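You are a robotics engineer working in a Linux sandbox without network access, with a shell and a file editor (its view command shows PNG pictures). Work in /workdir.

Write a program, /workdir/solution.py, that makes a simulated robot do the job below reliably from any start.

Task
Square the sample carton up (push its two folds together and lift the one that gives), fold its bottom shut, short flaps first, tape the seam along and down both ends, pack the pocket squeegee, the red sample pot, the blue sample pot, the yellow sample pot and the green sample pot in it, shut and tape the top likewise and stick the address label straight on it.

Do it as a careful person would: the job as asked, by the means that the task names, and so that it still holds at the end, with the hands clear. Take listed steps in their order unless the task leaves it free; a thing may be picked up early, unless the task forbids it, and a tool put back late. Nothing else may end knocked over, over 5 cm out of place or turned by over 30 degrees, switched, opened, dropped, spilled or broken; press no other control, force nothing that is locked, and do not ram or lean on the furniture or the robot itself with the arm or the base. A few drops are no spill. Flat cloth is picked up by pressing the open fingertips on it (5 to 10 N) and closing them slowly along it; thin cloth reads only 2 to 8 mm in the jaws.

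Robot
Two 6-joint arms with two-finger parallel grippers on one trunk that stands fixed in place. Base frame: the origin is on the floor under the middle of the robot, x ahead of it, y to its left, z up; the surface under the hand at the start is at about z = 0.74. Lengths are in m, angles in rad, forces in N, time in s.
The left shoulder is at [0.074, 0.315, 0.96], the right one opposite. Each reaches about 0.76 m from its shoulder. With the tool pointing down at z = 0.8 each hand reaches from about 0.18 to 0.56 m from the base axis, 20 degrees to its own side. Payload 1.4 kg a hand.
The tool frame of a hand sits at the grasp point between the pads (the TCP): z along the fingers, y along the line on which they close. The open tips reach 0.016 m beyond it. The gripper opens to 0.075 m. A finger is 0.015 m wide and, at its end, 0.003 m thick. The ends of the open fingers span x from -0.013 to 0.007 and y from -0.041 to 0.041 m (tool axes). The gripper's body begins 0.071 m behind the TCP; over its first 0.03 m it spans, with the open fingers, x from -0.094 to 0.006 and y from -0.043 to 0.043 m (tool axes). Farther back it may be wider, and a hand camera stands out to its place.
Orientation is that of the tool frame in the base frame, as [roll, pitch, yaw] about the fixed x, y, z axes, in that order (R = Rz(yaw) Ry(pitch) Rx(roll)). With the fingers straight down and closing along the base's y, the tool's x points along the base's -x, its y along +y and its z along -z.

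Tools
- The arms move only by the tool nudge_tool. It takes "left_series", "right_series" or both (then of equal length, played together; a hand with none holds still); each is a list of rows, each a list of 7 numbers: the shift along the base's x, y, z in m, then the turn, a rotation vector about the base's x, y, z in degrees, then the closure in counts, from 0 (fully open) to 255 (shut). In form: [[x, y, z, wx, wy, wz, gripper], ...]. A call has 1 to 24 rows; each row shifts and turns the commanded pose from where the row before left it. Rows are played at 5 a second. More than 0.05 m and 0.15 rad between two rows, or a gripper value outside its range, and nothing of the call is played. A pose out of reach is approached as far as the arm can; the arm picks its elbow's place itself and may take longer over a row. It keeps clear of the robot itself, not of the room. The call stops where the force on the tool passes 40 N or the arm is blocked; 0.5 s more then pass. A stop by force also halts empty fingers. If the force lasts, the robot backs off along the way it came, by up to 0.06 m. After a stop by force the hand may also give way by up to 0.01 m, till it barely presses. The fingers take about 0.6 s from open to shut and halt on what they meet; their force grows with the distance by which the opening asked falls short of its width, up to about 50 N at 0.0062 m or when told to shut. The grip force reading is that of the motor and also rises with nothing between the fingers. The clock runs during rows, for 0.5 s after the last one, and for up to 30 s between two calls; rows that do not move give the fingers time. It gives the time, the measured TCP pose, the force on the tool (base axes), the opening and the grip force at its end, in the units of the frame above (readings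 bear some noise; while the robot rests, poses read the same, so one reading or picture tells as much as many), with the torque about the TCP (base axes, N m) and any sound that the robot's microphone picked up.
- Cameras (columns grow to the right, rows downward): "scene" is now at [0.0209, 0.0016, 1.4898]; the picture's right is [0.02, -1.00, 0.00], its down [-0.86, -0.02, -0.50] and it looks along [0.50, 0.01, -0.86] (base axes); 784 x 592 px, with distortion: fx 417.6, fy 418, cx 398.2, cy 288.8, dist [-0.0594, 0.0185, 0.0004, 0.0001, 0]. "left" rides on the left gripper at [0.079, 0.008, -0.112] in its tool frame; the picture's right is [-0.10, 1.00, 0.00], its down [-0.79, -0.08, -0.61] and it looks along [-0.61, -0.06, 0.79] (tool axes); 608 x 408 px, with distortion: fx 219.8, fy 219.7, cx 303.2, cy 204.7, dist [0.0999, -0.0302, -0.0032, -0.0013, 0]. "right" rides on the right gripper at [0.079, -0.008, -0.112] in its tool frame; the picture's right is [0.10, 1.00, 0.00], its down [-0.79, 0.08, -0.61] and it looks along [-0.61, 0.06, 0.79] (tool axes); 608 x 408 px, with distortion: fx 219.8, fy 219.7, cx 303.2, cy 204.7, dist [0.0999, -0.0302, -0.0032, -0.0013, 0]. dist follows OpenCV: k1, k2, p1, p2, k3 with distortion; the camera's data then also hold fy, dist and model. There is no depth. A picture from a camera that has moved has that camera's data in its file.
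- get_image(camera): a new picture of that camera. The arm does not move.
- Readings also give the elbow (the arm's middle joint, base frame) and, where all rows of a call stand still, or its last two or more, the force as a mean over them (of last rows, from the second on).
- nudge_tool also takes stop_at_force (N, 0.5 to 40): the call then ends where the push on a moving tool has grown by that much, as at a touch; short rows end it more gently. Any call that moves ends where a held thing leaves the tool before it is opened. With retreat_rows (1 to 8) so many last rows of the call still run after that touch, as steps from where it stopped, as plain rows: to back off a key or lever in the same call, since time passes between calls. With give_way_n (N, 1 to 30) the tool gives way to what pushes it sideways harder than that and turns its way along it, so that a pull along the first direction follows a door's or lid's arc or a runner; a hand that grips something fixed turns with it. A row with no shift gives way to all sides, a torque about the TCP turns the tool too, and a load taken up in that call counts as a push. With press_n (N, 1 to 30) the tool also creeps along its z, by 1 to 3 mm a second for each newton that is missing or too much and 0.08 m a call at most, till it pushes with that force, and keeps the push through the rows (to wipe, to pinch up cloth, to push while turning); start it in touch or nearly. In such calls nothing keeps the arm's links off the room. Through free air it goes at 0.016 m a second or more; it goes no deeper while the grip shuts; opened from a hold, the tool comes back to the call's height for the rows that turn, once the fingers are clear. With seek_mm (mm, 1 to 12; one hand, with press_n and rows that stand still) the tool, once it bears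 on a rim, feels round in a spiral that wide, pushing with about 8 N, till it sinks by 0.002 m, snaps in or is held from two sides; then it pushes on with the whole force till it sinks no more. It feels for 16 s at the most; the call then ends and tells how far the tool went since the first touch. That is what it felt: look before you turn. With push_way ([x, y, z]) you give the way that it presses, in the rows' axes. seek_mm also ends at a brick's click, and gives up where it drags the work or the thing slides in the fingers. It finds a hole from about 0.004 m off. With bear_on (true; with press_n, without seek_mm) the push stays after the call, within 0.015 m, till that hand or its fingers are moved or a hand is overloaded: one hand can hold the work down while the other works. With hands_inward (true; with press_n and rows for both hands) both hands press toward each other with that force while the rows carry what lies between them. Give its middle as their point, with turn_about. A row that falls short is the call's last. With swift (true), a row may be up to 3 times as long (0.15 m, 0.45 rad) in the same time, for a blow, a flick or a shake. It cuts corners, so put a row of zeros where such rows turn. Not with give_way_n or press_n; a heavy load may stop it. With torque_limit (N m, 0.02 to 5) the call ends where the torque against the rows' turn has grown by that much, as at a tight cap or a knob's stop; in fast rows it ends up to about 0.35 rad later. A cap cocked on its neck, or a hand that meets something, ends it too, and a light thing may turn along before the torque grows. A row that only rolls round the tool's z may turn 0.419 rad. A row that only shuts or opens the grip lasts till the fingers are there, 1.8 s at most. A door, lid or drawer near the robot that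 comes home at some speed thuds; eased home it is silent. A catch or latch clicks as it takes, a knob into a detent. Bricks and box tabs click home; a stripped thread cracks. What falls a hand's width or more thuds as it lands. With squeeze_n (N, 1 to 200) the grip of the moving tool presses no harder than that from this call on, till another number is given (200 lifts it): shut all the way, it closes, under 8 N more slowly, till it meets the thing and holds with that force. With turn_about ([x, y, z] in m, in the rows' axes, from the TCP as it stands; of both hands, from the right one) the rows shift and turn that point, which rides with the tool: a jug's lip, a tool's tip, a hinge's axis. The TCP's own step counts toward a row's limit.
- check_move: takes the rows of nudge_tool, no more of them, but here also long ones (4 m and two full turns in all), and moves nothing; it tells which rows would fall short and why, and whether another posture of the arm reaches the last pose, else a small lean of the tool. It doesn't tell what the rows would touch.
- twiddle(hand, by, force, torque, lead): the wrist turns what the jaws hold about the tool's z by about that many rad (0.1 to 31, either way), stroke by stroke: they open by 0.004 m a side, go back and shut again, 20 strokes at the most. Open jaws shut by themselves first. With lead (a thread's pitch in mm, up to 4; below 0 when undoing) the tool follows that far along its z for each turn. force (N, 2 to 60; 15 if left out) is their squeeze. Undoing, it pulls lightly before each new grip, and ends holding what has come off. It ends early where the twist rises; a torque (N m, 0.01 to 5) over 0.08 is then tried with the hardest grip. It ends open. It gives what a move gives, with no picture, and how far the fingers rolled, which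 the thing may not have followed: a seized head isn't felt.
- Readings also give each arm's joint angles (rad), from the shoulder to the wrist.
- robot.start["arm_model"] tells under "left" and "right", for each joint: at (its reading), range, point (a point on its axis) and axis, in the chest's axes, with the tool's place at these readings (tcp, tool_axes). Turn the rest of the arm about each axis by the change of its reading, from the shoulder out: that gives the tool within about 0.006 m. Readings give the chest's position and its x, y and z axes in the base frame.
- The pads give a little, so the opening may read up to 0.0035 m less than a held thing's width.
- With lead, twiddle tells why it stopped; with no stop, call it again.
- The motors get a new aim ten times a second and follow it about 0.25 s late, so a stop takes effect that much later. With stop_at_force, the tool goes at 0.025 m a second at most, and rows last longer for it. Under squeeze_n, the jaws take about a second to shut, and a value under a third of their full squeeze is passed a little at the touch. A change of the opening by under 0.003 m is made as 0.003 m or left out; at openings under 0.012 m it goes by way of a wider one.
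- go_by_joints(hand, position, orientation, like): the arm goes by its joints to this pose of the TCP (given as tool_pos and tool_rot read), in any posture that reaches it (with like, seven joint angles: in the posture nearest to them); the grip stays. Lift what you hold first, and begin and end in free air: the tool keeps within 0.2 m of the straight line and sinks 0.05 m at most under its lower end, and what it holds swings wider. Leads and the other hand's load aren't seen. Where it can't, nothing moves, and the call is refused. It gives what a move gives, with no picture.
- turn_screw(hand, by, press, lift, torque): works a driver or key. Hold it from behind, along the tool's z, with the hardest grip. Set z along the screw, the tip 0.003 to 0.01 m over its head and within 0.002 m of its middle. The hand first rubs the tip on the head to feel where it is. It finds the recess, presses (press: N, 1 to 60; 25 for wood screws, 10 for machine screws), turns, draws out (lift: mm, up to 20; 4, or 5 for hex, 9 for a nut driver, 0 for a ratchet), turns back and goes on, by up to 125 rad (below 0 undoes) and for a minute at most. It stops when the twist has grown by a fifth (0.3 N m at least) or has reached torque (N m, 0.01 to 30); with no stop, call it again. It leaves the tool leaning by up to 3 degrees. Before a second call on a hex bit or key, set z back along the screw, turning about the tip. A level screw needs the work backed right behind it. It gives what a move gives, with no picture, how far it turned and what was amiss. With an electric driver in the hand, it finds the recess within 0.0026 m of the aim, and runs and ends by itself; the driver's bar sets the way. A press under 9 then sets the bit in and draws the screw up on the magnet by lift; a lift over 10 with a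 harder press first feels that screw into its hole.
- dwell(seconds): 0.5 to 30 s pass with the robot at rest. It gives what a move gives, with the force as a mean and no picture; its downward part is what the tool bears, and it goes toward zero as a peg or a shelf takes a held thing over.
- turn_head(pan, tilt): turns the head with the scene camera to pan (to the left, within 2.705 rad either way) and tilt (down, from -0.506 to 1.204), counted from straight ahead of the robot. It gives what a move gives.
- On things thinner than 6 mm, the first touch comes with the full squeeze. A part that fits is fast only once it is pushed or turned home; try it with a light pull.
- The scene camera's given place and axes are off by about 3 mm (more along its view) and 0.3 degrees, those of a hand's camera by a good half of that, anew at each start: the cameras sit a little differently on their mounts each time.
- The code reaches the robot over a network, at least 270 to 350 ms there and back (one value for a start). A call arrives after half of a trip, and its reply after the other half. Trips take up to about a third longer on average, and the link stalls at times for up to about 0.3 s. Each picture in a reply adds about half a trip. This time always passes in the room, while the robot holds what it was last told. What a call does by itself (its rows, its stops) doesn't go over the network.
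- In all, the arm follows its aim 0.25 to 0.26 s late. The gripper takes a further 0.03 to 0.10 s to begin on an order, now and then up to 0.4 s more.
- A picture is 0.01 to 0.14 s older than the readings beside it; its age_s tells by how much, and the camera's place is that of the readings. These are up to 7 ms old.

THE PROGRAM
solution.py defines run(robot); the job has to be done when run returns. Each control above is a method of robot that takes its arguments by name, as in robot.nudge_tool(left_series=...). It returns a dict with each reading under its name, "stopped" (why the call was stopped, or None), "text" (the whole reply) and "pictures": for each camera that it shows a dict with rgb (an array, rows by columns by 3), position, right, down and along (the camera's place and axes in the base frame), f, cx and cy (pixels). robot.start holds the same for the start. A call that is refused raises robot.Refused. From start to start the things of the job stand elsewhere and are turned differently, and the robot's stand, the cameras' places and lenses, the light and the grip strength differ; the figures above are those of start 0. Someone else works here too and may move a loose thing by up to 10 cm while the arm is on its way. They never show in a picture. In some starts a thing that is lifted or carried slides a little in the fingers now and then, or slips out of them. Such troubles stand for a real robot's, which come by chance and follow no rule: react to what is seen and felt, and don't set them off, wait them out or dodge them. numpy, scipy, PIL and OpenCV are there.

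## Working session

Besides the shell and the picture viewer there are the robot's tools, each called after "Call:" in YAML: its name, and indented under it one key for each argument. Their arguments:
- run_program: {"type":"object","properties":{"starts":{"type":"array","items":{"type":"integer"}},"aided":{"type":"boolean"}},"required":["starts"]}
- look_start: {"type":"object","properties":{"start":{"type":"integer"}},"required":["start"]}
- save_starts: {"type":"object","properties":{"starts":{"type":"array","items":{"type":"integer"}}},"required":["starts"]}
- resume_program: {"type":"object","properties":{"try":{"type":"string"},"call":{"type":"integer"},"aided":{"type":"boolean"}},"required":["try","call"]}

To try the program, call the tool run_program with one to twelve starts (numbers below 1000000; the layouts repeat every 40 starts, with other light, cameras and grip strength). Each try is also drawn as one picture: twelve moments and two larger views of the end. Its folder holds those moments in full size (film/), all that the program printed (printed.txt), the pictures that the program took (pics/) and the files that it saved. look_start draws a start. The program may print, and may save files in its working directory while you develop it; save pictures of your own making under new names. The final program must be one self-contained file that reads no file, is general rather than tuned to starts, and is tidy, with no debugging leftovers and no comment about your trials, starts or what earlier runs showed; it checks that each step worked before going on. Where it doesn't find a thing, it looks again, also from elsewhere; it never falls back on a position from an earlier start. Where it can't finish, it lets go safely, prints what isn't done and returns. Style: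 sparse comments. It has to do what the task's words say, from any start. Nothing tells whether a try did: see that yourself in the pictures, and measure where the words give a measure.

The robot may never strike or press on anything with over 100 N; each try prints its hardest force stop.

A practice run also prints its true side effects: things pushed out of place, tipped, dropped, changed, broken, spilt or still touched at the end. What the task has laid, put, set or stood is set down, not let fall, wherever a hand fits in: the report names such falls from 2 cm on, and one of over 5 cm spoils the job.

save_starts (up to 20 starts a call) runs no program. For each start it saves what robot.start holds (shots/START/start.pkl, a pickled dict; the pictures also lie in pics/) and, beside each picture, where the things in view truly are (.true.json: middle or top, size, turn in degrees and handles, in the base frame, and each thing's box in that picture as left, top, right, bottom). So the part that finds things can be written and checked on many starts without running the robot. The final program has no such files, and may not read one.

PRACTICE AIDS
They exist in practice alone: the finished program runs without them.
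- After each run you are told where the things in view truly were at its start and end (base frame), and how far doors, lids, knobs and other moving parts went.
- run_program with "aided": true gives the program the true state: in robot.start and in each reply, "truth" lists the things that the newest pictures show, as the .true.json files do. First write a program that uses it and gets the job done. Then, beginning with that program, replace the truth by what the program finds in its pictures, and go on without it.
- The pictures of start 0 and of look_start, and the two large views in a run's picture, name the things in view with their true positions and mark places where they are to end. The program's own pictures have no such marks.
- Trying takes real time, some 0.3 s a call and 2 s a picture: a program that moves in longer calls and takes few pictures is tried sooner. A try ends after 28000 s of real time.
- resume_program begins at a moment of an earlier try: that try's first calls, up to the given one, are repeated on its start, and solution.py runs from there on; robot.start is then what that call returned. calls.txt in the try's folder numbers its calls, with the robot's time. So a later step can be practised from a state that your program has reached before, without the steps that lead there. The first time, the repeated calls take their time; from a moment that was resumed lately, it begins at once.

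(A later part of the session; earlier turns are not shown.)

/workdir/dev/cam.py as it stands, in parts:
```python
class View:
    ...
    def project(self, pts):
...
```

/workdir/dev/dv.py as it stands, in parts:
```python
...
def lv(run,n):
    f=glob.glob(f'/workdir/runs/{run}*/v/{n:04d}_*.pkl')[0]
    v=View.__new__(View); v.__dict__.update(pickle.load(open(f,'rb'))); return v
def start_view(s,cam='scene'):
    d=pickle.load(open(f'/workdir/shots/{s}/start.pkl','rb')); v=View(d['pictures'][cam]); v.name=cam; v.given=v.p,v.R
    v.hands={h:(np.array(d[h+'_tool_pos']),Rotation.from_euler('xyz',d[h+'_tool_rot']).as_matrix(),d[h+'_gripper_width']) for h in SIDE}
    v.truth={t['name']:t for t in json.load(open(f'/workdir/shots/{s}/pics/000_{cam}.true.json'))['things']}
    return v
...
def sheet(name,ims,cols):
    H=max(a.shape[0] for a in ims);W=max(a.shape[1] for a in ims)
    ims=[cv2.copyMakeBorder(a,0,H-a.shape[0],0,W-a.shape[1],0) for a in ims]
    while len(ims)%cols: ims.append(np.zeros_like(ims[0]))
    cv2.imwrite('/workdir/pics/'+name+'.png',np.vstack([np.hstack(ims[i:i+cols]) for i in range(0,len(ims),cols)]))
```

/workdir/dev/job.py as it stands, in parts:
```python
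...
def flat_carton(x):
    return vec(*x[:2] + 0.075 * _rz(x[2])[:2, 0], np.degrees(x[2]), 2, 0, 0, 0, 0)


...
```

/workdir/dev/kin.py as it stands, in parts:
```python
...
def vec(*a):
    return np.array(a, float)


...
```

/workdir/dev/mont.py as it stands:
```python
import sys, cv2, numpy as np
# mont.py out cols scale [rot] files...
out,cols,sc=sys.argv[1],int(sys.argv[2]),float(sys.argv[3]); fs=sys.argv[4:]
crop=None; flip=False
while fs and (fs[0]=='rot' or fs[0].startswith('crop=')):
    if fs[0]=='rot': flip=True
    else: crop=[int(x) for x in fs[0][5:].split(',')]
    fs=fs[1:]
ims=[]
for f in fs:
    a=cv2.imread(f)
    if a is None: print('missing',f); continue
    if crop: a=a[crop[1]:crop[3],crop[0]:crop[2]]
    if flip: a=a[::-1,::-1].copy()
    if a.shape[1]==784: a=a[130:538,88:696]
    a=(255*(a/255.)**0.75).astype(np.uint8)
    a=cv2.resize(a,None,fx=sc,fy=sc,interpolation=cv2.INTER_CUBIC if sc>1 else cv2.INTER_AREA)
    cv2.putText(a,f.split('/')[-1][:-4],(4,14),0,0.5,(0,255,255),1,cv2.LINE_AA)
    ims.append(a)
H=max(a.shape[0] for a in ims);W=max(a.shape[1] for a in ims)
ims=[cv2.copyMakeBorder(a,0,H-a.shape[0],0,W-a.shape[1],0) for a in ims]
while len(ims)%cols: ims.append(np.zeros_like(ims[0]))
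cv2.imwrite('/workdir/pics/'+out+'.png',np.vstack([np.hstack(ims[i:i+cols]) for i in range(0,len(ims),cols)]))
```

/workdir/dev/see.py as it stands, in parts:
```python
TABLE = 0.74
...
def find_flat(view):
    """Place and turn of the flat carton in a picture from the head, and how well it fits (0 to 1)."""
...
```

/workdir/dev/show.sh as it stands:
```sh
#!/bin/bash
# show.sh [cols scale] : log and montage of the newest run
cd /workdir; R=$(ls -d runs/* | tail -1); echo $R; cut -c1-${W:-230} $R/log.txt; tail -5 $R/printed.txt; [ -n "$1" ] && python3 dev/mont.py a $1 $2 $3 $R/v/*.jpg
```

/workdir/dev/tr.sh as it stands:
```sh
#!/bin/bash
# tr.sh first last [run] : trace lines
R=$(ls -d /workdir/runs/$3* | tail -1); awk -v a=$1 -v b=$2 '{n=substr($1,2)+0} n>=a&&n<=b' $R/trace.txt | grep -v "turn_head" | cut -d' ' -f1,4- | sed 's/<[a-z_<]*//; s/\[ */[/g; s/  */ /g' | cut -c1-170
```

Call:
resume_program:
  try: "053_start16"
  call: 197
  aided: true

```text
start 16: the program ran to its end; ended at 692 s after 94 calls; force stops 0; side effects: none; picture: runs/054_start16/film.png
truly, at the start (base frame, m): sample carton middle [0.407, -0.03, 0.742], turned -85.0 degrees; pocket squeegee middle [0.456, 0.258, 0.755], turned 105.0 degrees; sample carton inside top [0.363, -0.034, 0.818], turned -85.0 degrees; red sample pot middle [0.387, 0.2, 0.765], turned 90.0 degrees; blue sample pot middle [0.37, 0.285, 0.765], turned 99.0 degrees; yellow sample pot middle [0.304, 0.183, 0.765], turned 108.0 degrees; green sample pot middle [0.287, 0.268, 0.765], turned 117.0 degrees; address label middle [0.483, -0.394, 0.815], turned -91.0 degrees; sample carton front bottom flap middle [0.319, -0.038, 0.742], turned to 0.0 degrees (shut 90.0, open 0.0);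 sample carton left bottom flap middle [0.32, -0.007, 0.748], turned to 0.0 degrees (shut 90.0, open 0.0); sample carton back bottom flap middle [0.331, -0.187, 0.751], turned to 0.0 degrees (shut 90.0, open 0.0); goods tray middle [0.379, 0.243, 0.746], turned 102.0 degrees; sample carton left wall middle [0.405, 0.0, 0.748], turned to 2.0 degrees (shut 90.0, open 0.0); sample carton back wall middle [0.419, -0.18, 0.751], turned to 178.0 degrees (shut 90.0, open 0.0); sample carton left top flap middle [0.49, 0.006, 0.748], turned to 0.0 degrees (shut 90.0, open 0.0); sample carton front top flap middle [0.496, -0.023, 0.742], turned to 0.0 degrees (shut 90.0, open 0.0)
truly, at the end (base frame, m): sample carton middle [0.321, -0.206, 0.866], turned -20.0 degrees; pocket squeegee middle [0.456, 0.258, 0.755], turned 105.0 degrees; sample carton inside top [0.348, -0.134, 0.911], turned -20.0 degrees; red sample pot middle [0.387, 0.2, 0.765], turned 90.0 degrees; blue sample pot middle [0.37, 0.285, 0.765], turned 99.0 degrees; yellow sample pot middle [0.304, 0.183, 0.765], turned 108.0 degrees; green sample pot middle [0.287, 0.268, 0.765], turned 117.0 degrees; address label middle [0.483, -0.394, 0.815], turned -91.0 degrees; red tape gun middle [0.407, -0.555, 0.769], turned 7.0 degrees; label feeder middle [0.509, -0.394, 0.777], turned -91.0 degrees; sample carton front bottom flap middle [0.331, -0.179, 0.943], turned to 48.0 degrees (shut 90.0, open 0.0); goods tray middle [0.379, 0.243, 0.746], turned 102.0 degrees; sample carton front top flap middle [0.321, -0.205, 0.778], turned to 0.5 degrees (shut 90.0, open 0.0); sample carton right bottom flap middle [0.414, -0.157, 0.912], turned to 91.3 degrees (shut 90.0, open 0.0); sample carton right wall middle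 [0.45, -0.171, 0.866], turned to 88.4 degrees (shut 90.0, open 0.0); sample carton left bottom flap middle [0.285, -0.112, 0.913], turned to 90.6 degrees (shut 90.0, open 0.0)
truly, parts that move: sample carton front bottom flap turns from 90 (shut) to 0 (open) degrees: 0 at the start, -1.4 to 86.9 on the way, 48 at the end; sample carton left bottom flap turns from 90 (shut) to 0 (open) degrees: 0 at the start, 0 to 149.7 on the way, 90.6 at the end; sample carton back bottom flap turns from 90 (shut) to 0 (open) degrees: 0 at the start, -1.3 to 6.3 on the way, 1.2 at the end; sample carton left wall turns from 90 (shut) to 0 (open) degrees: 2 at the start, 2 to 91.8 on the way, 88.4 at the end; sample carton back wall turns from 90 (shut) to 0 (open) degrees: 178 at the start, 88.2 to 178 on the way, 91.6 at the end; sample carton left top flap turns from 90 (shut) to 0 (open) degrees: 0 at the start, 0 to 1.3 on the way, 1.3 at the end; sample carton front top flap turns from 90 (shut) to 0 (open) degrees: 0 at the start, -1 to 7.1 on the way, 0.5 at the end; sample carton right bottom flap turns from 90 (shut) to 0 (open) degrees: -0 at the start, -0 to 150.9 on the way, 91.3 at the end
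```

```bash
cd /workdir/dev; ./show.sh | head -60
```

```text
runs/054_start16
== 4 fold the long bottom flaps call 197 t=476 real 57
  #210 see_carton [442 -41 -52.9 88.7 0 88 0 88] 0.68  | T 
  arranged [442 -41 -52.9] need 22 stand 19
  #252 look [ 401 -134  866] 65.8 bw=90 Fb=78 lb=91 lw=90 rb=91
  #257 see_carton [522 -151 -68.6 88.7 83 88 77 88] 0.62  | T Fb=48 Ft=2 lb=91 lw=88 rb=91
== 5 tape the bottom call 257 t=607 real 189
  #260 in_place [541 -221 -96.8 88.7 83 88 77 88] 0.66  | T [ 391 -144  866] 65.8 bw=92 Fb=48 lb=91 lw=88 rb=91
  #262 see_carton [522 -151 -68.7 88.7 83 88 77 88] 0.62  | T Fb=48 Ft=2 lb=91 lw=88 rb=91
  #264 in_place [540 -220 -97.5 88.7 83 88 77 88] 0.68  | T [ 391 -144  866] 65.8 bw=92 Fb=48 lb=91 lw=88 rb=91
  #266 see_carton [522 -151 -68.7 88.7 83 88 77 88] 0.62  | T Fb=48 Ft=2 lb=91 lw=88 rb=91
  #268 in_place [540 -221 -96.8 88.7 83 88 77 88] 0.66  | T [ 391 -144  866] 65.8 bw=92 Fb=48 lb=91 lw=88 rb=91
  #270 see_carton [502 -150 -76.9 88.7 83 88 77 88] 0.60 NOT FOUND | T Fb=48 Ft=2 lb=91 lw=88 rb=91
  #272 see_carton [509 -145 -79.4 88.7 83 88 77 88] 0.59 NOT FOUND | T Fb=48 Ft=2 lb=91 lw=88 rb=91
  #274 see_carton [618 -71 -84.2 88.7 83 88 77 88] 0.63  | T Fb=48 Ft=2 lb=91 lw=88 rb=91
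  #287 see_carton [461 -74 -52.3 88.7 83 88 77 88] 0.50 NOT FOUND | T Fb=48 lb=91 lw=88 rb=91
  #289 see_carton [450 -62 -47.1 88.7 83 88 77 88] 0.47 NOT FOUND | T Fb=48 lb=91 rb=91 rw=88
  #291 see_carton [487 -151 -31.3 88.7 83 88 77 88] 0.55 NOT FOUND | T Fb=48 lb=91 rb=91 rw=88
ent call last):
  File "solution.py", line 2267, in run
    step()
    ~~~~^^
  File "solution.py", line 1804, in tape
    self.arrange(self.taping_room, TAPING)
    ~~~~~~~~~~~~^^^^^^^^^^^^^^^^^^^^^^^^^^
  File "solution.py", line 2160, in _g
    r = f(*a, **k)
  File "solution.py", line 1455, in arrange
    (self.carry if self.carton[3] > 45 else self.slide)(best)
    ~~~~~~~~~~~~~~~~~~~~~~~~~~~~~~~~~~~~~~~~~~~~~~~~~~~^^^^^^
  File "solution.py", line 1489, in carry
    self.put(spot, self.roll, pitch)
    ~~~~~~~~^^^^^^^^^^^^^^^^^^^^^^^^
  File "solution.py", line 1483, in put
    self.finish(0.08)
    ~~~~~~~~~~~^^^^^^
  File "solution.py", line 1427, in finish
    return self.see_carton(**free)
           ~~~~~~~~~~~~~~~^^^^^^^^
  File "solution.py", line 1393, in see_carton
    raise Trouble('the carton is not as it should be')
<run_path>.Trouble: the carton is not as it should be
```

```bash
cd /workdir/dev; ./tr.sh 213 234 054
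```

```text
#213 descend t=515 | l [532 22 979] lag [0 0 2] 0d F [6 -2 1] w0 | r [470 -141 952] lag [0 -4 7] 1d F [8 0 1] w0 
#214 descend t=516 | l [532 22 978] lag [-1 0 0] 0d F [6 -1 2] w0 | r [469 -137 944] lag [-1 0 -1] 0d F [3 -1 1] w0 
#215 fold_long t=518 | l [532 22 977] lag [-1 0 0] 0d F [0 1 1] w0 | r [468 -138 924] lag [-2 -1 -1] 1d F [2 0 4] w0 
#216 fold_long t=519 | l [532 22 977] lag [-1 0 0] 0d F [1 0 1] w0 | r [468 -138 917] lag [-2 -1 -8] 1d F [-8 0 5] w0 
#217 fold_long t=521 | l [532 22 977] lag [-1 0 0] 0d F [0 0 1] w0 | r [469 -137 916] lag [-1 0 -9] 1d F [0 -1 12] w0 
#218 fold_long t=522 | l [522 13 975] lag [0 -1 -6] 1d F [3 1 0] w0 | r [468 -136 916] lag [-2 1 -9] 0d F [1 0 12] w0 
#219 fold_long t=523 | l [511 5 983] lag [-5 -4 0] 1d F [6 0 1] w0 | r [470 -136 916] lag [0 1 -9] 0d F [-3 -2 11] w0 
#220 fold_long t=524 | l [509 4 982] lag [-3 -1 -1] 1d F [7 0 1] w0 | r [470 -136 916] lag [0 1 -9] 0d F [4 -1 11] w0 
#221 fold_long t=525 | l [506 4 979] lag [0 2 -3] 1d F [8 2 1] w0 | r [470 -135 916] lag [0 2 -9] 0d F [-3 -3 12] w0 
#222 fold_long t=527 | l [494 -4 971] lag [-6 -1 -9] 2d F [-4 3 -2] w0 | r [475 -136 915] lag [5 1 -10] 1d F [-5 -3 10] w0 
#223 fold_long t=528 | l [493 -4 969] lag [-1 4 -8] 2d F [7 2 2] w0 | r [475 -136 915] lag [5 1 -10] 1d F [-7 -2 9] w0 
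#224 fold_long t=529 | l [481 -12 962] lag [-8 0 -11] 2d F [6 1 -1] w0 | r [482 -137 911] lag [12 0 -14] 2d F [5 -4 13] w0 
#225 fold_long t=530 | l [479 -12 959] lag [-4 3 -9] 2d F [8 0 0] w0 | r [484 -137 906] lag [14 0 -19] 3d F [5 -2 10] w0 
#226 fold_long t=532 | l [477 -15 952] lag [-2 4 -9] 2d F [3 1 0] w0 | r [478 -135 908] lag [8 2 -17] 1d F [6 -2 12] w0 
#227 fold_long t=533 | l [477 -16 945] lag [2 6 -9] 2d F [8 0 0] w0 | r [470 -132 909] lag [0 5 -16] 1d F [-5 -1 9] w0 
#228 fold_long t=534 | l [475 -16 937] lag [4 8 -9] 2d F [3 1 1] w0 | r [469 -132 910] lag [-1 5 -16] 1d F [8 -1 11] w0 
#229 fold_long t=535 | l [472 -19 931] lag [3 7 -7] 2d F [5 1 0] w0 | r [466 -135 910] lag [-4 2 -16] 2d F [5 0 10] w0 
#230 fold_long t=536 | l [472 -19 925] lag [3 7 -7] 2d F [-2 4 1] w0 | r [466 -137 909] lag [-4 0 -16] 2d F [5 0 12] w0 
#231 fold_long t=538 | l [445 -11 882] lag [-24 15 -49] 10d F [1 1 1] w0 | r [464 -137 910] lag [-6 1 -16] 2d F [2 0 10] w0 
#232 fold_long t=539 | l [432 1 849] lag [-37 28 -83] 15d F [0 1 1] w0 | r [464 -137 910] lag [-6 1 -16] 2d F [2 0 10] w0 
#233 fold_long t=541 | l [432 1 849] lag [-37 28 -83] 15d F [0 2 1] w0 | r [461 -137 915] lag [-3 -1 6] 1d F [4 0 2] w0 
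#234 rise t=542 | l [432 1 849] lag [-37 28 -83] 15d F [0 0 0] w0 | r [462 -138 952] lag [-2 -2 2] 1d F [-5 0 -2] w0 
```

```bash
cd /workdir/dev
cat > f9.py <<'E'
from dv import *
ims=[]
for s in range(0,40,2):
    v=start_view(s); x,sh=find_flat(v); c=v.project(vec(*flat_carton(x)[:2],TABLE)).astype(int)
    ims.append(cv2.resize(v.rgb[max(0,c[1]-130):c[1]+80,max(0,c[0]-150):c[0]+150,::-1],None,fx=.8,fy=.8,interpolation=cv2.INTER_AREA))
sheet('b',ims,5)
E
python3 f9.py; sed -n 150,275p find.py | head -0; grep -n "def \|^class " see.py find.py cam.py
```

```text
see.py:7:def box_corners(lo, hi):
see.py:11:def hand_hulls(width):
see.py:21:def robot_mask(view, hands=None):
see.py:50:def brightness(view):
see.py:54:def along_edges(edges, spacing):
see.py:63:def flat_outline():
see.py:70:    def point(u, v):
see.py:75:def on_table(x):
see.py:79:def bright_edges(view, light, mask, points, inward, reach):
see.py:95:def find_flat(view):
see.py:120:        def error(x):
see.py:129:def survey_poses(body, h, flat, count, seed):
see.py:151:class Survey:
see.py:154:    def __init__(self, body, view, flat):
see.py:164:    def part(h):
see.py:167:    def place(self, view, x):
see.py:174:    def error(self, shot, x):
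see.py:180:    def solve(self, shots, free, scale):
see.py:181:        def full(y):
see.py:186:        def errors(y):
see.py:192:    def match(self, view, light, mask, x, reach):
see.py:198:    def add(self, view):
see.py:226:    def apply(self):
see.py:232:    def finish(self):
see.py:238:def swing(body, **goals):
find.py:8:def turns(axis, deg):
find.py:12:def box_edges(half, least=0.02):
find.py:20:def ring_edges(radius):
find.py:25:class Shape:
find.py:28:    def __init__(self, boxes=(), drums=(), rings=()):
find.py:33:    def local(self, x):
find.py:36:    def varied(self, x, changes):
find.py:39:    def parts(self, x):
find.py:43:    def blocks(self, x):
find.py:47:    def points(self, x, chosen=None):
find.py:56:class Carton(Shape):
find.py:60:    def __init__(self, roll):
find.py:66:    def varied(self, x, changes):
find.py:73:    def local(self, x):
find.py:104:def in_sight(view, points, blocks):
find.py:113:def slopes(view, blur):
find.py:125:def edge_strength(view, points, seen, blur):
find.py:134:def fit(view, shape, guess, span, others=(), count=1200):
find.py:159:def top_view(view, z, cell=0.002):
find.py:168:def patches(grid, mask, least):
find.py:174:def near_hue(hue, middle, within):
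find.py:178:def heading(d):
find.py:182:def long_way(points):
find.py:186:def surest(fits, least):
find.py:191:def find_pot(view, colour, avoid=lambda p: False):
find.py:207:def find_squeegee(view, pots=(), avoid=lambda p: False):
find.py:225:def find_label(view):
find.py:237:def find_gun(view):
find.py:252:def find_tray(view, squeegee, pots):
find.py:258:def find_poster(view):
find.py:274:def find_table_edge(view):
cam.py:3:class View:
cam.py:6:    def __init__(self, pic):
cam.py:15:    def project(self, pts):
cam.py:26:    def rays(self, px):
cam.py:31:    def on_plane(self, px, z):
cam.py:35:    def sample(self, pts, img=None):
```

View /workdir/pics/b.png

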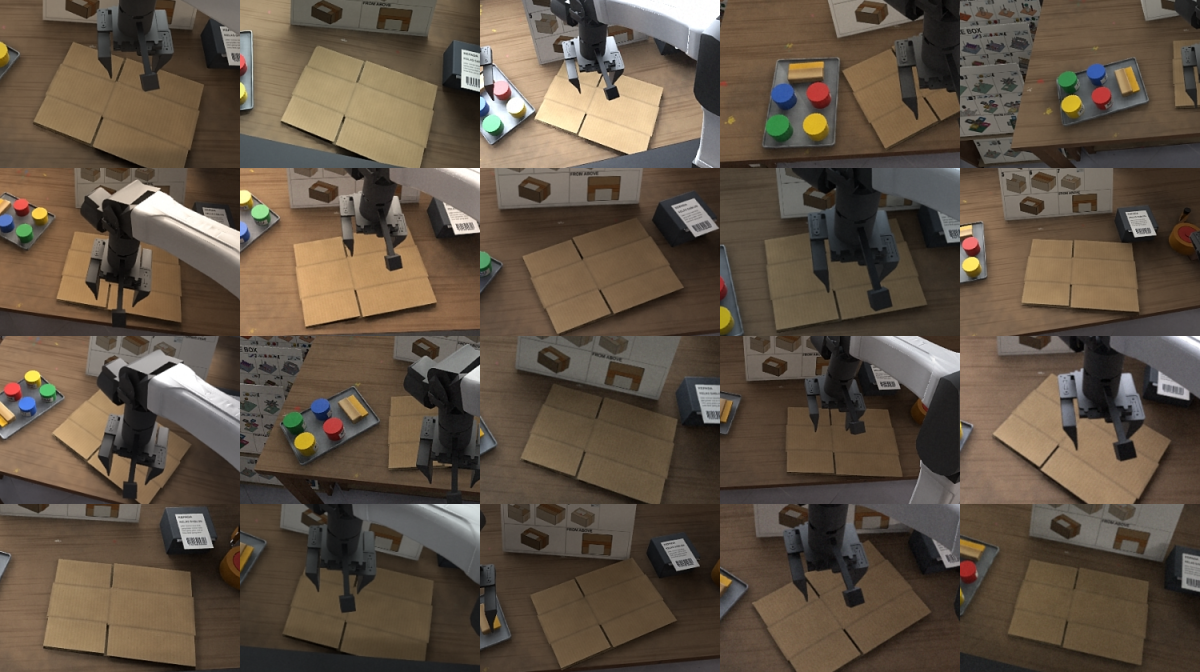

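```bash
cd /workdir/dev; cat > f9.py <<'E'
from dv import *
ims=[]
for v,c in [(lv('053',239),None),(lv('054',257),None),(lv('052',183),None),(lv('051',145),None)]+[(start_view(s),1) for s in (2,4,14,32)]:
    if c: x,sh=find_flat(v); c=v.project(vec(*flat_carton(x)[:2],TABLE)).astype(int)
    else: c=v.project(vec(.43,-.08,.84)).astype(int)
    im=cv2.GaussianBlur(v.rgb.astype(np.float32),(0,0),1.2)
    h=cv2.cvtColor(im/255,cv2.COLOR_RGB2HSV)
    col=cv2.applyColorMap(np.clip((h[...,0]-12)*8,0,255).astype(np.uint8),cv2.COLORMAP_JET)*(h[...,1:2]>.2)
    ims.append(col[max(0,c[1]-130):c[1]+110,max(0,c[0]-150):c[0]+150].astype(np.uint8))
sheet('b',ims,4)
E
python3 f9.py; sed -n 1,50p see.py; sed -n 95,128p see.py
```

```text
TABLE = 0.74
PARK = {h: (vec(0.27, 0.52 * SIDE[h], 0.99), rot(Z, 35 * SIDE[h]) @ rot(Y, -25) @ DOWN) for h in SIDE}


def box_corners(lo, hi):
    return np.array([[x, y, z] for x in (lo[0], hi[0]) for y in (lo[1], hi[1]) for z in (lo[2], hi[2])])


def hand_hulls(width):
    """Convex pieces that cover a hand, in tool axes."""
    w = width / 2
    hulls = [box_corners((-0.094, -0.05, -0.11), (0.008, 0.05, -0.069))]
    for s in (-1, 1):
        hulls.append(np.r_[box_corners((-0.013, s * w, 0.016), (0.007, s * (w + 0.004), 0.016)),
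                           box_corners((-0.06, s * w, -0.085), (0.008, s * (w + 0.034), -0.06))])
    return hulls


def robot_mask(view, hands=None):
    """Where the robot may stand in front of the table."""
    mask = np.zeros((view.h, view.w), np.uint8)
    ball = box_corners((-1, -1, -1), (1, 1, 1)) * 0.6
    ball = np.r_[ball, np.eye(3), -np.eye(3)]
    solids = [box_corners((-0.1, -0.42, 0.85), (0.165, 0.42, 0.895))]
    for h, (p, R, width) in view.hands.items():
        if hands is not None and h not in hands:
            continue
        solids += [p + c @ R.T for c in hand_hulls(width)]
        if h != view.name:
            P = chain(h, ik(h, p, R)[0])[2]
            links = [(P[0], P[1], 0.055), (P[1], P[2], 0.055), (P[2], P[3], 0.055), (P[3], P[4], 0.055),
                     (P[4], p + R @ vec(-0.044, 0, -0.1), 0.04),
                     (p + R @ vec(-0.02, 0, -0.13), p + R @ vec(0.085, 0, -0.122), 0.028)]
            solids += [np.r_[a + r * ball, b + r * ball] for a, b, r in links]
    for pts in solids:
        i, j = np.triu_indices(len(pts), 1)
        pts = np.concatenate([pts[i] + t * (pts[j] - pts[i]) for t in np.linspace(0, 1, 7)])
        c = (pts - view.p) @ view.R
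        pts = pts[c[:, 2] > 0.45 * np.linalg.norm(c, axis=1)]
        if len(pts) > 2:
            cv2.fillConvexPoly(mask, cv2.convexHull(view.project(pts).astype(np.int32)), 1)
    mask = cv2.dilate(mask, np.ones((7, 7), np.uint8))
    mask[:3] = mask[-3:] = 1
    mask[:, :3] = mask[:, -3:] = 1
    return mask


def brightness(view):
def find_flat(view):
    """Place and turn of the flat carton in a picture from the head, and how well it fits (0 to 1)."""
    points, tangents = flat_outline()
    inward = np.cross(Z, tangents)
    light, mask, cell = brightness(view), robot_mask(view), 0.003
    xs, ys = np.arange(-0.05, 0.95, cell), np.arange(-0.7, 0.7, cell)
    grid = np.stack([*np.meshgrid(xs, ys, indexing='ij'), np.full((len(xs), len(ys)), TABLE + 0.012)], -1)
    top = cv2.GaussianBlur(view.sample(grid, light), (0, 0), 1.0)
    free = view.sample(grid, 1.0 - mask.astype(np.float32)) > 0.99
    gx, gy = [g * free for g in np.gradient(top)]
    i0, i1, j0, j1 = 85, 235, 120, 345
    best = (-1e9,)
    for yaw in np.radians(np.arange(-150, -29, 1.5)):
        R = _rz(yaw)
        score = np.zeros((i1 - i0, j1 - j0), np.float32)
        for (di, dj), n in zip(np.round((points[::2] @ R.T)[:, :2] / cell).astype(int).clip(-85, 95), inward[::2] @ R.T):
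            part = np.s_[i0 + di:i1 + di, j0 + dj:j1 + dj]
            score += np.clip(gx[part] * n[0] + gy[part] * n[1], -0.02, 0.06)
        i, j = np.unravel_index(score.argmax(), score.shape)
        best = max(best, (score[i, j], xs[i0 + i], ys[j0 + j], yaw))
    x = np.array(best[1:])
    for reach in (4, 3, 2):
        o, R = on_table(x)
        target, normal, ok, seen = bright_edges(view, light, mask, o + points @ R.T, inward @ R.T, reach)

        def error(x):
            o, R = on_table(x)
            return ((view.project(o + points[ok] @ R.T) - target[ok]) * normal[ok]).sum(1)
        if ok.sum() < 20:
            return x, 0.0
        x = least_squares(error, x, loss='cauchy', f_scale=0.7).x
    return x, (abs(error(x)) < 1.5).sum() / len(points)
```

View /workdir/pics/b.png

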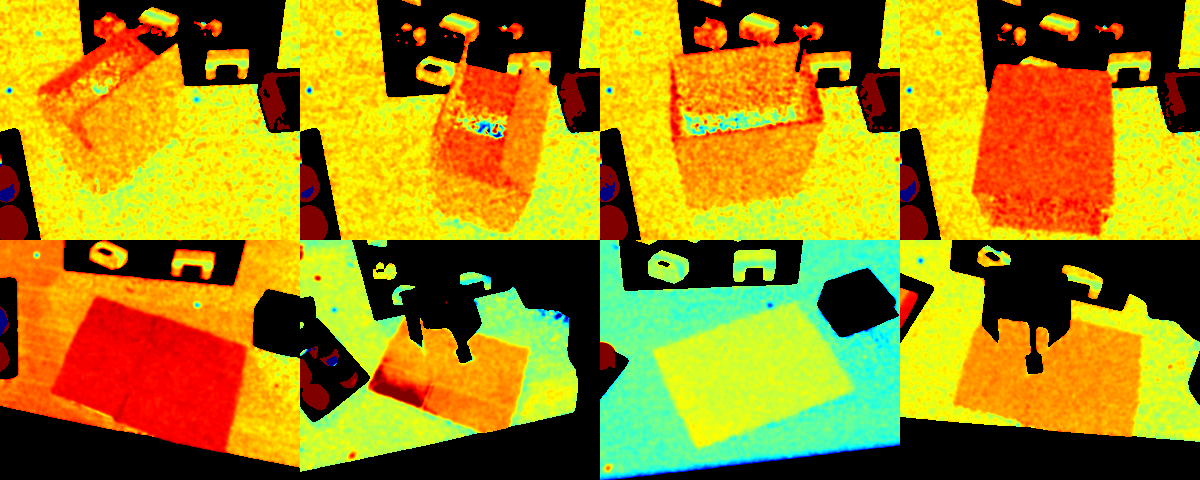

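```bash
cd /workdir/dev; wc -l *.py build.sh; cat build.sh; cat kin.py cam.py
```

```text
   234 arms.py
    14 both.py
    16 c1.py
    37 cam.py
   174 dbg.py
    33 dv.py
    22 f1.py
    15 f2.py
    28 f3.py
     8 f4.py
     8 f5.py
    12 f6.py
    11 f7.py
     5 f8.py
    10 f9.py
   279 find.py
   574 job.py
    11 k1.py
   103 kin.py
    11 lay.py
    23 mont.py
     9 ov.py
    32 p1.py
   277 pack.py
   163 poses.py
   185 room.py
   247 see.py
    10 zoom.py
     6 build.sh
  2557 total
#!/bin/bash
# build.sh [run step [stop]] : development build ; build.sh final
cd /workdir/dev; P="kin.py cam.py arms.py see.py find.py room.py poses.py job.py pack.py"
if [ "$1" = final ]; then cat $P > ../solution.py; else cat $P dbg.py > ../solution.py
[ -n "$2" ] && [ "$1" != - ] && { R=$(basename $(ls -d ../runs/$1* | head -1)); echo "RESUME = '$R', $2" >> ../solution.py; grep -h "^== $2 \|^== end" ../runs/$R/log.txt; }
[ -n "$3" ] && echo "STOP = $3" >> ../solution.py; [ -n "$4" ] && cat $4 >> ../solution.py; fi; python3 -m py_compile ../solution.py
import numpy as np
import cv2
from scipy.ndimage import map_coordinates
from scipy.optimize import least_squares
from scipy.spatial.distance import cdist
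from scipy.spatial.transform import Rotation

PI = np.pi
X, Y, Z = np.eye(3)
SIDE = {'left': 1.0, 'right': -1.0}
OTHER = {'left': 'right', 'right': 'left'}
DOWN = np.diag([-1.0, 1.0, -1.0])
Q_MIN = np.array([-2.583, -1.536, 0.035, -1.536, 0.035, -2.059])
Q_MAX = np.array([3.019, 2.059, 3.054, 1.536, 3.107, 2.059])
WRIST_TO_TCP = np.array([0.044, 0.0, 0.1663])
SHOULDER_Z = 0.96


def vec(*a):
    return np.array(a, float)


def unit(v):
    v = np.asarray(v, float)
    return v / (np.linalg.norm(v) + 1e-12)


def cross(a, b):
    return vec(a[1] * b[2] - a[2] * b[1], a[2] * b[0] - a[0] * b[2], a[0] * b[1] - a[1] * b[0])


def expm(w):
    return cv2.Rodrigues(np.array(w, float))[0]


def rot(axis, deg):
    return expm(unit(axis) * np.radians(deg))


def logm(R):
    return Rotation.from_matrix(R).as_rotvec()


def frame(z, x):
    """Tool axes with the fingers along z and the camera's side towards x."""
    z = unit(z)
    x = unit(np.asarray(x, float) - z * np.dot(x, z))
    return np.column_stack([x, cross(z, x), z])


def _rx(a):
    c, s = np.cos(a), np.sin(a)
    return np.array([[1, 0, 0], [0, c, -s], [0, s, c]])


def _ry(a):
    c, s = np.cos(a), np.sin(a)
    return np.array([[c, 0, s], [0, 1, 0], [-s, 0, c]])


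def _rz(a):
    c, s = np.cos(a), np.sin(a)
    return np.array([[c, -s, 0], [s, c, 0], [0, 0, 1]])


def chain(hand, q):
    """TCP, tool axes, and a point and the axis of every joint."""
    s = SIDE[hand]
    p1 = vec(0.06, 0.3 * s, SHOULDER_Z)
    R1 = _rz(-s * q[0])
    p2 = p1 + R1 @ vec(0.02, 0, 0)
    R2 = R1 @ _ry(q[1])
    p3 = p2 + R2 @ vec(0, 0, 0.264)
    R3 = R2 @ _ry(q[2] - PI / 2)
    p4 = p3 + R3 @ vec(0.245, 0, 0.06)
    R4 = R3 @ _ry(q[3] - PI / 2)
    p5 = p4 + R4 @ vec(0, 0, -0.074)
    R5 = R4 @ _rx(s * (q[4] - PI / 2))
    R = R5 @ _rz(s * q[5]) @ DOWN
    points = np.array([p1, p2, p3, p4, p5, p5])
    axes = np.array([-s * Z, R1[:, 1], R1[:, 1], R1[:, 1], s * R4[:, 0], s * R5[:, 2]])
    return p5 + R @ WRIST_TO_TCP, R, points, axes


def ik(hand, p, R):
    """Joint angles for a pose, and a measure of the reach that is left (below 0: too far)."""
    s = SIDE[hand]
    w = p - R @ WRIST_TO_TCP - vec(0.06, 0.3 * s, SHOULDER_Z)
    a1 = np.arctan2(w[1], w[0])
    M = _rz(-a1) @ R @ DOWN
    a5 = -np.arcsin(np.clip(M[1, 2], -1, 1))
    pitch = np.arctan2(M[0, 2], M[2, 2])
    a6 = np.arctan2(M[1, 0], M[1, 1])
    r = np.hypot(w[0], w[1]) - 0.02 + 0.074 * np.sin(pitch)
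    h = w[2] + 0.074 * np.cos(pitch)
    upper, fore, bend = 0.264, np.hypot(0.245, 0.06), np.arctan2(0.245, 0.06)
    d = np.hypot(r, h)
    c = np.clip((d * d - upper ** 2 - fore ** 2) / (2 * upper * fore), -1, 1)
    e = np.arccos(c)
    q2 = np.arctan2(r, h) - np.arctan2(fore * np.sin(e), upper + fore * c)
    q3 = e - bend + PI / 2
    q = vec(-s * a1, q2, q3, pitch - q2 - q3 + PI, s * a5 + PI / 2, s * a6)
    return q, (upper + fore - d) * 10 + 0.1


class View:
    """A picture with its camera. R's columns are the picture's right, down and along."""

    def __init__(self, pic):
        self.rgb = np.ascontiguousarray(pic['rgb'])
        self.p = np.array(pic['position'], float)
        u, _, vt = np.linalg.svd(np.column_stack([pic['right'], pic['down'], pic['along']]))
        self.R = u @ vt
        self.K = np.array([[pic['f'], 0, pic['cx']], [0, pic.get('fy', pic['f']), pic['cy']], [0, 0, 1.0]])
        self.dist = np.array(pic.get('dist', np.zeros(5)), float)
        self.h, self.w = self.rgb.shape[:2]

    def project(self, pts):
        c = (np.asarray(pts, float) - self.p) @ self.R
        depth = np.maximum(c[..., 2], 1e-3)
        x, y = c[..., 0] / depth, c[..., 1] / depth
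        k1, k2, p1, p2, k3 = self.dist
        r2 = np.minimum(x * x + y * y, 3.0)
        s = 1 + r2 * (k1 + r2 * (k2 + r2 * k3))
        u = x * s + 2 * p1 * x * y + p2 * (r2 + 2 * x * x)
        v = y * s + p1 * (r2 + 2 * y * y) + 2 * p2 * x * y
        return np.stack([self.K[0, 0] * u + self.K[0, 2], self.K[1, 1] * v + self.K[1, 2]], -1)

    def rays(self, px):
        px = np.asarray(px, float)
        n = cv2.undistortPointsIter(px.reshape(-1, 1, 2), self.K, self.dist, None, None, (3, 30, 1e-6)).reshape(-1, 2)
        return (np.c_[n, np.ones(len(n))] @ self.R.T).reshape(px.shape[:-1] + (3,))

    def on_plane(self, px, z):
        d = self.rays(px)
        return self.p + d * ((z - self.p[2]) / d[..., 2:3])

    def sample(self, pts, img=None):
        px = self.project(pts).astype(np.float32)
        return cv2.remap(self.rgb if img is None else img, px[..., 0], px[..., 1], cv2.INTER_LINEAR)
```

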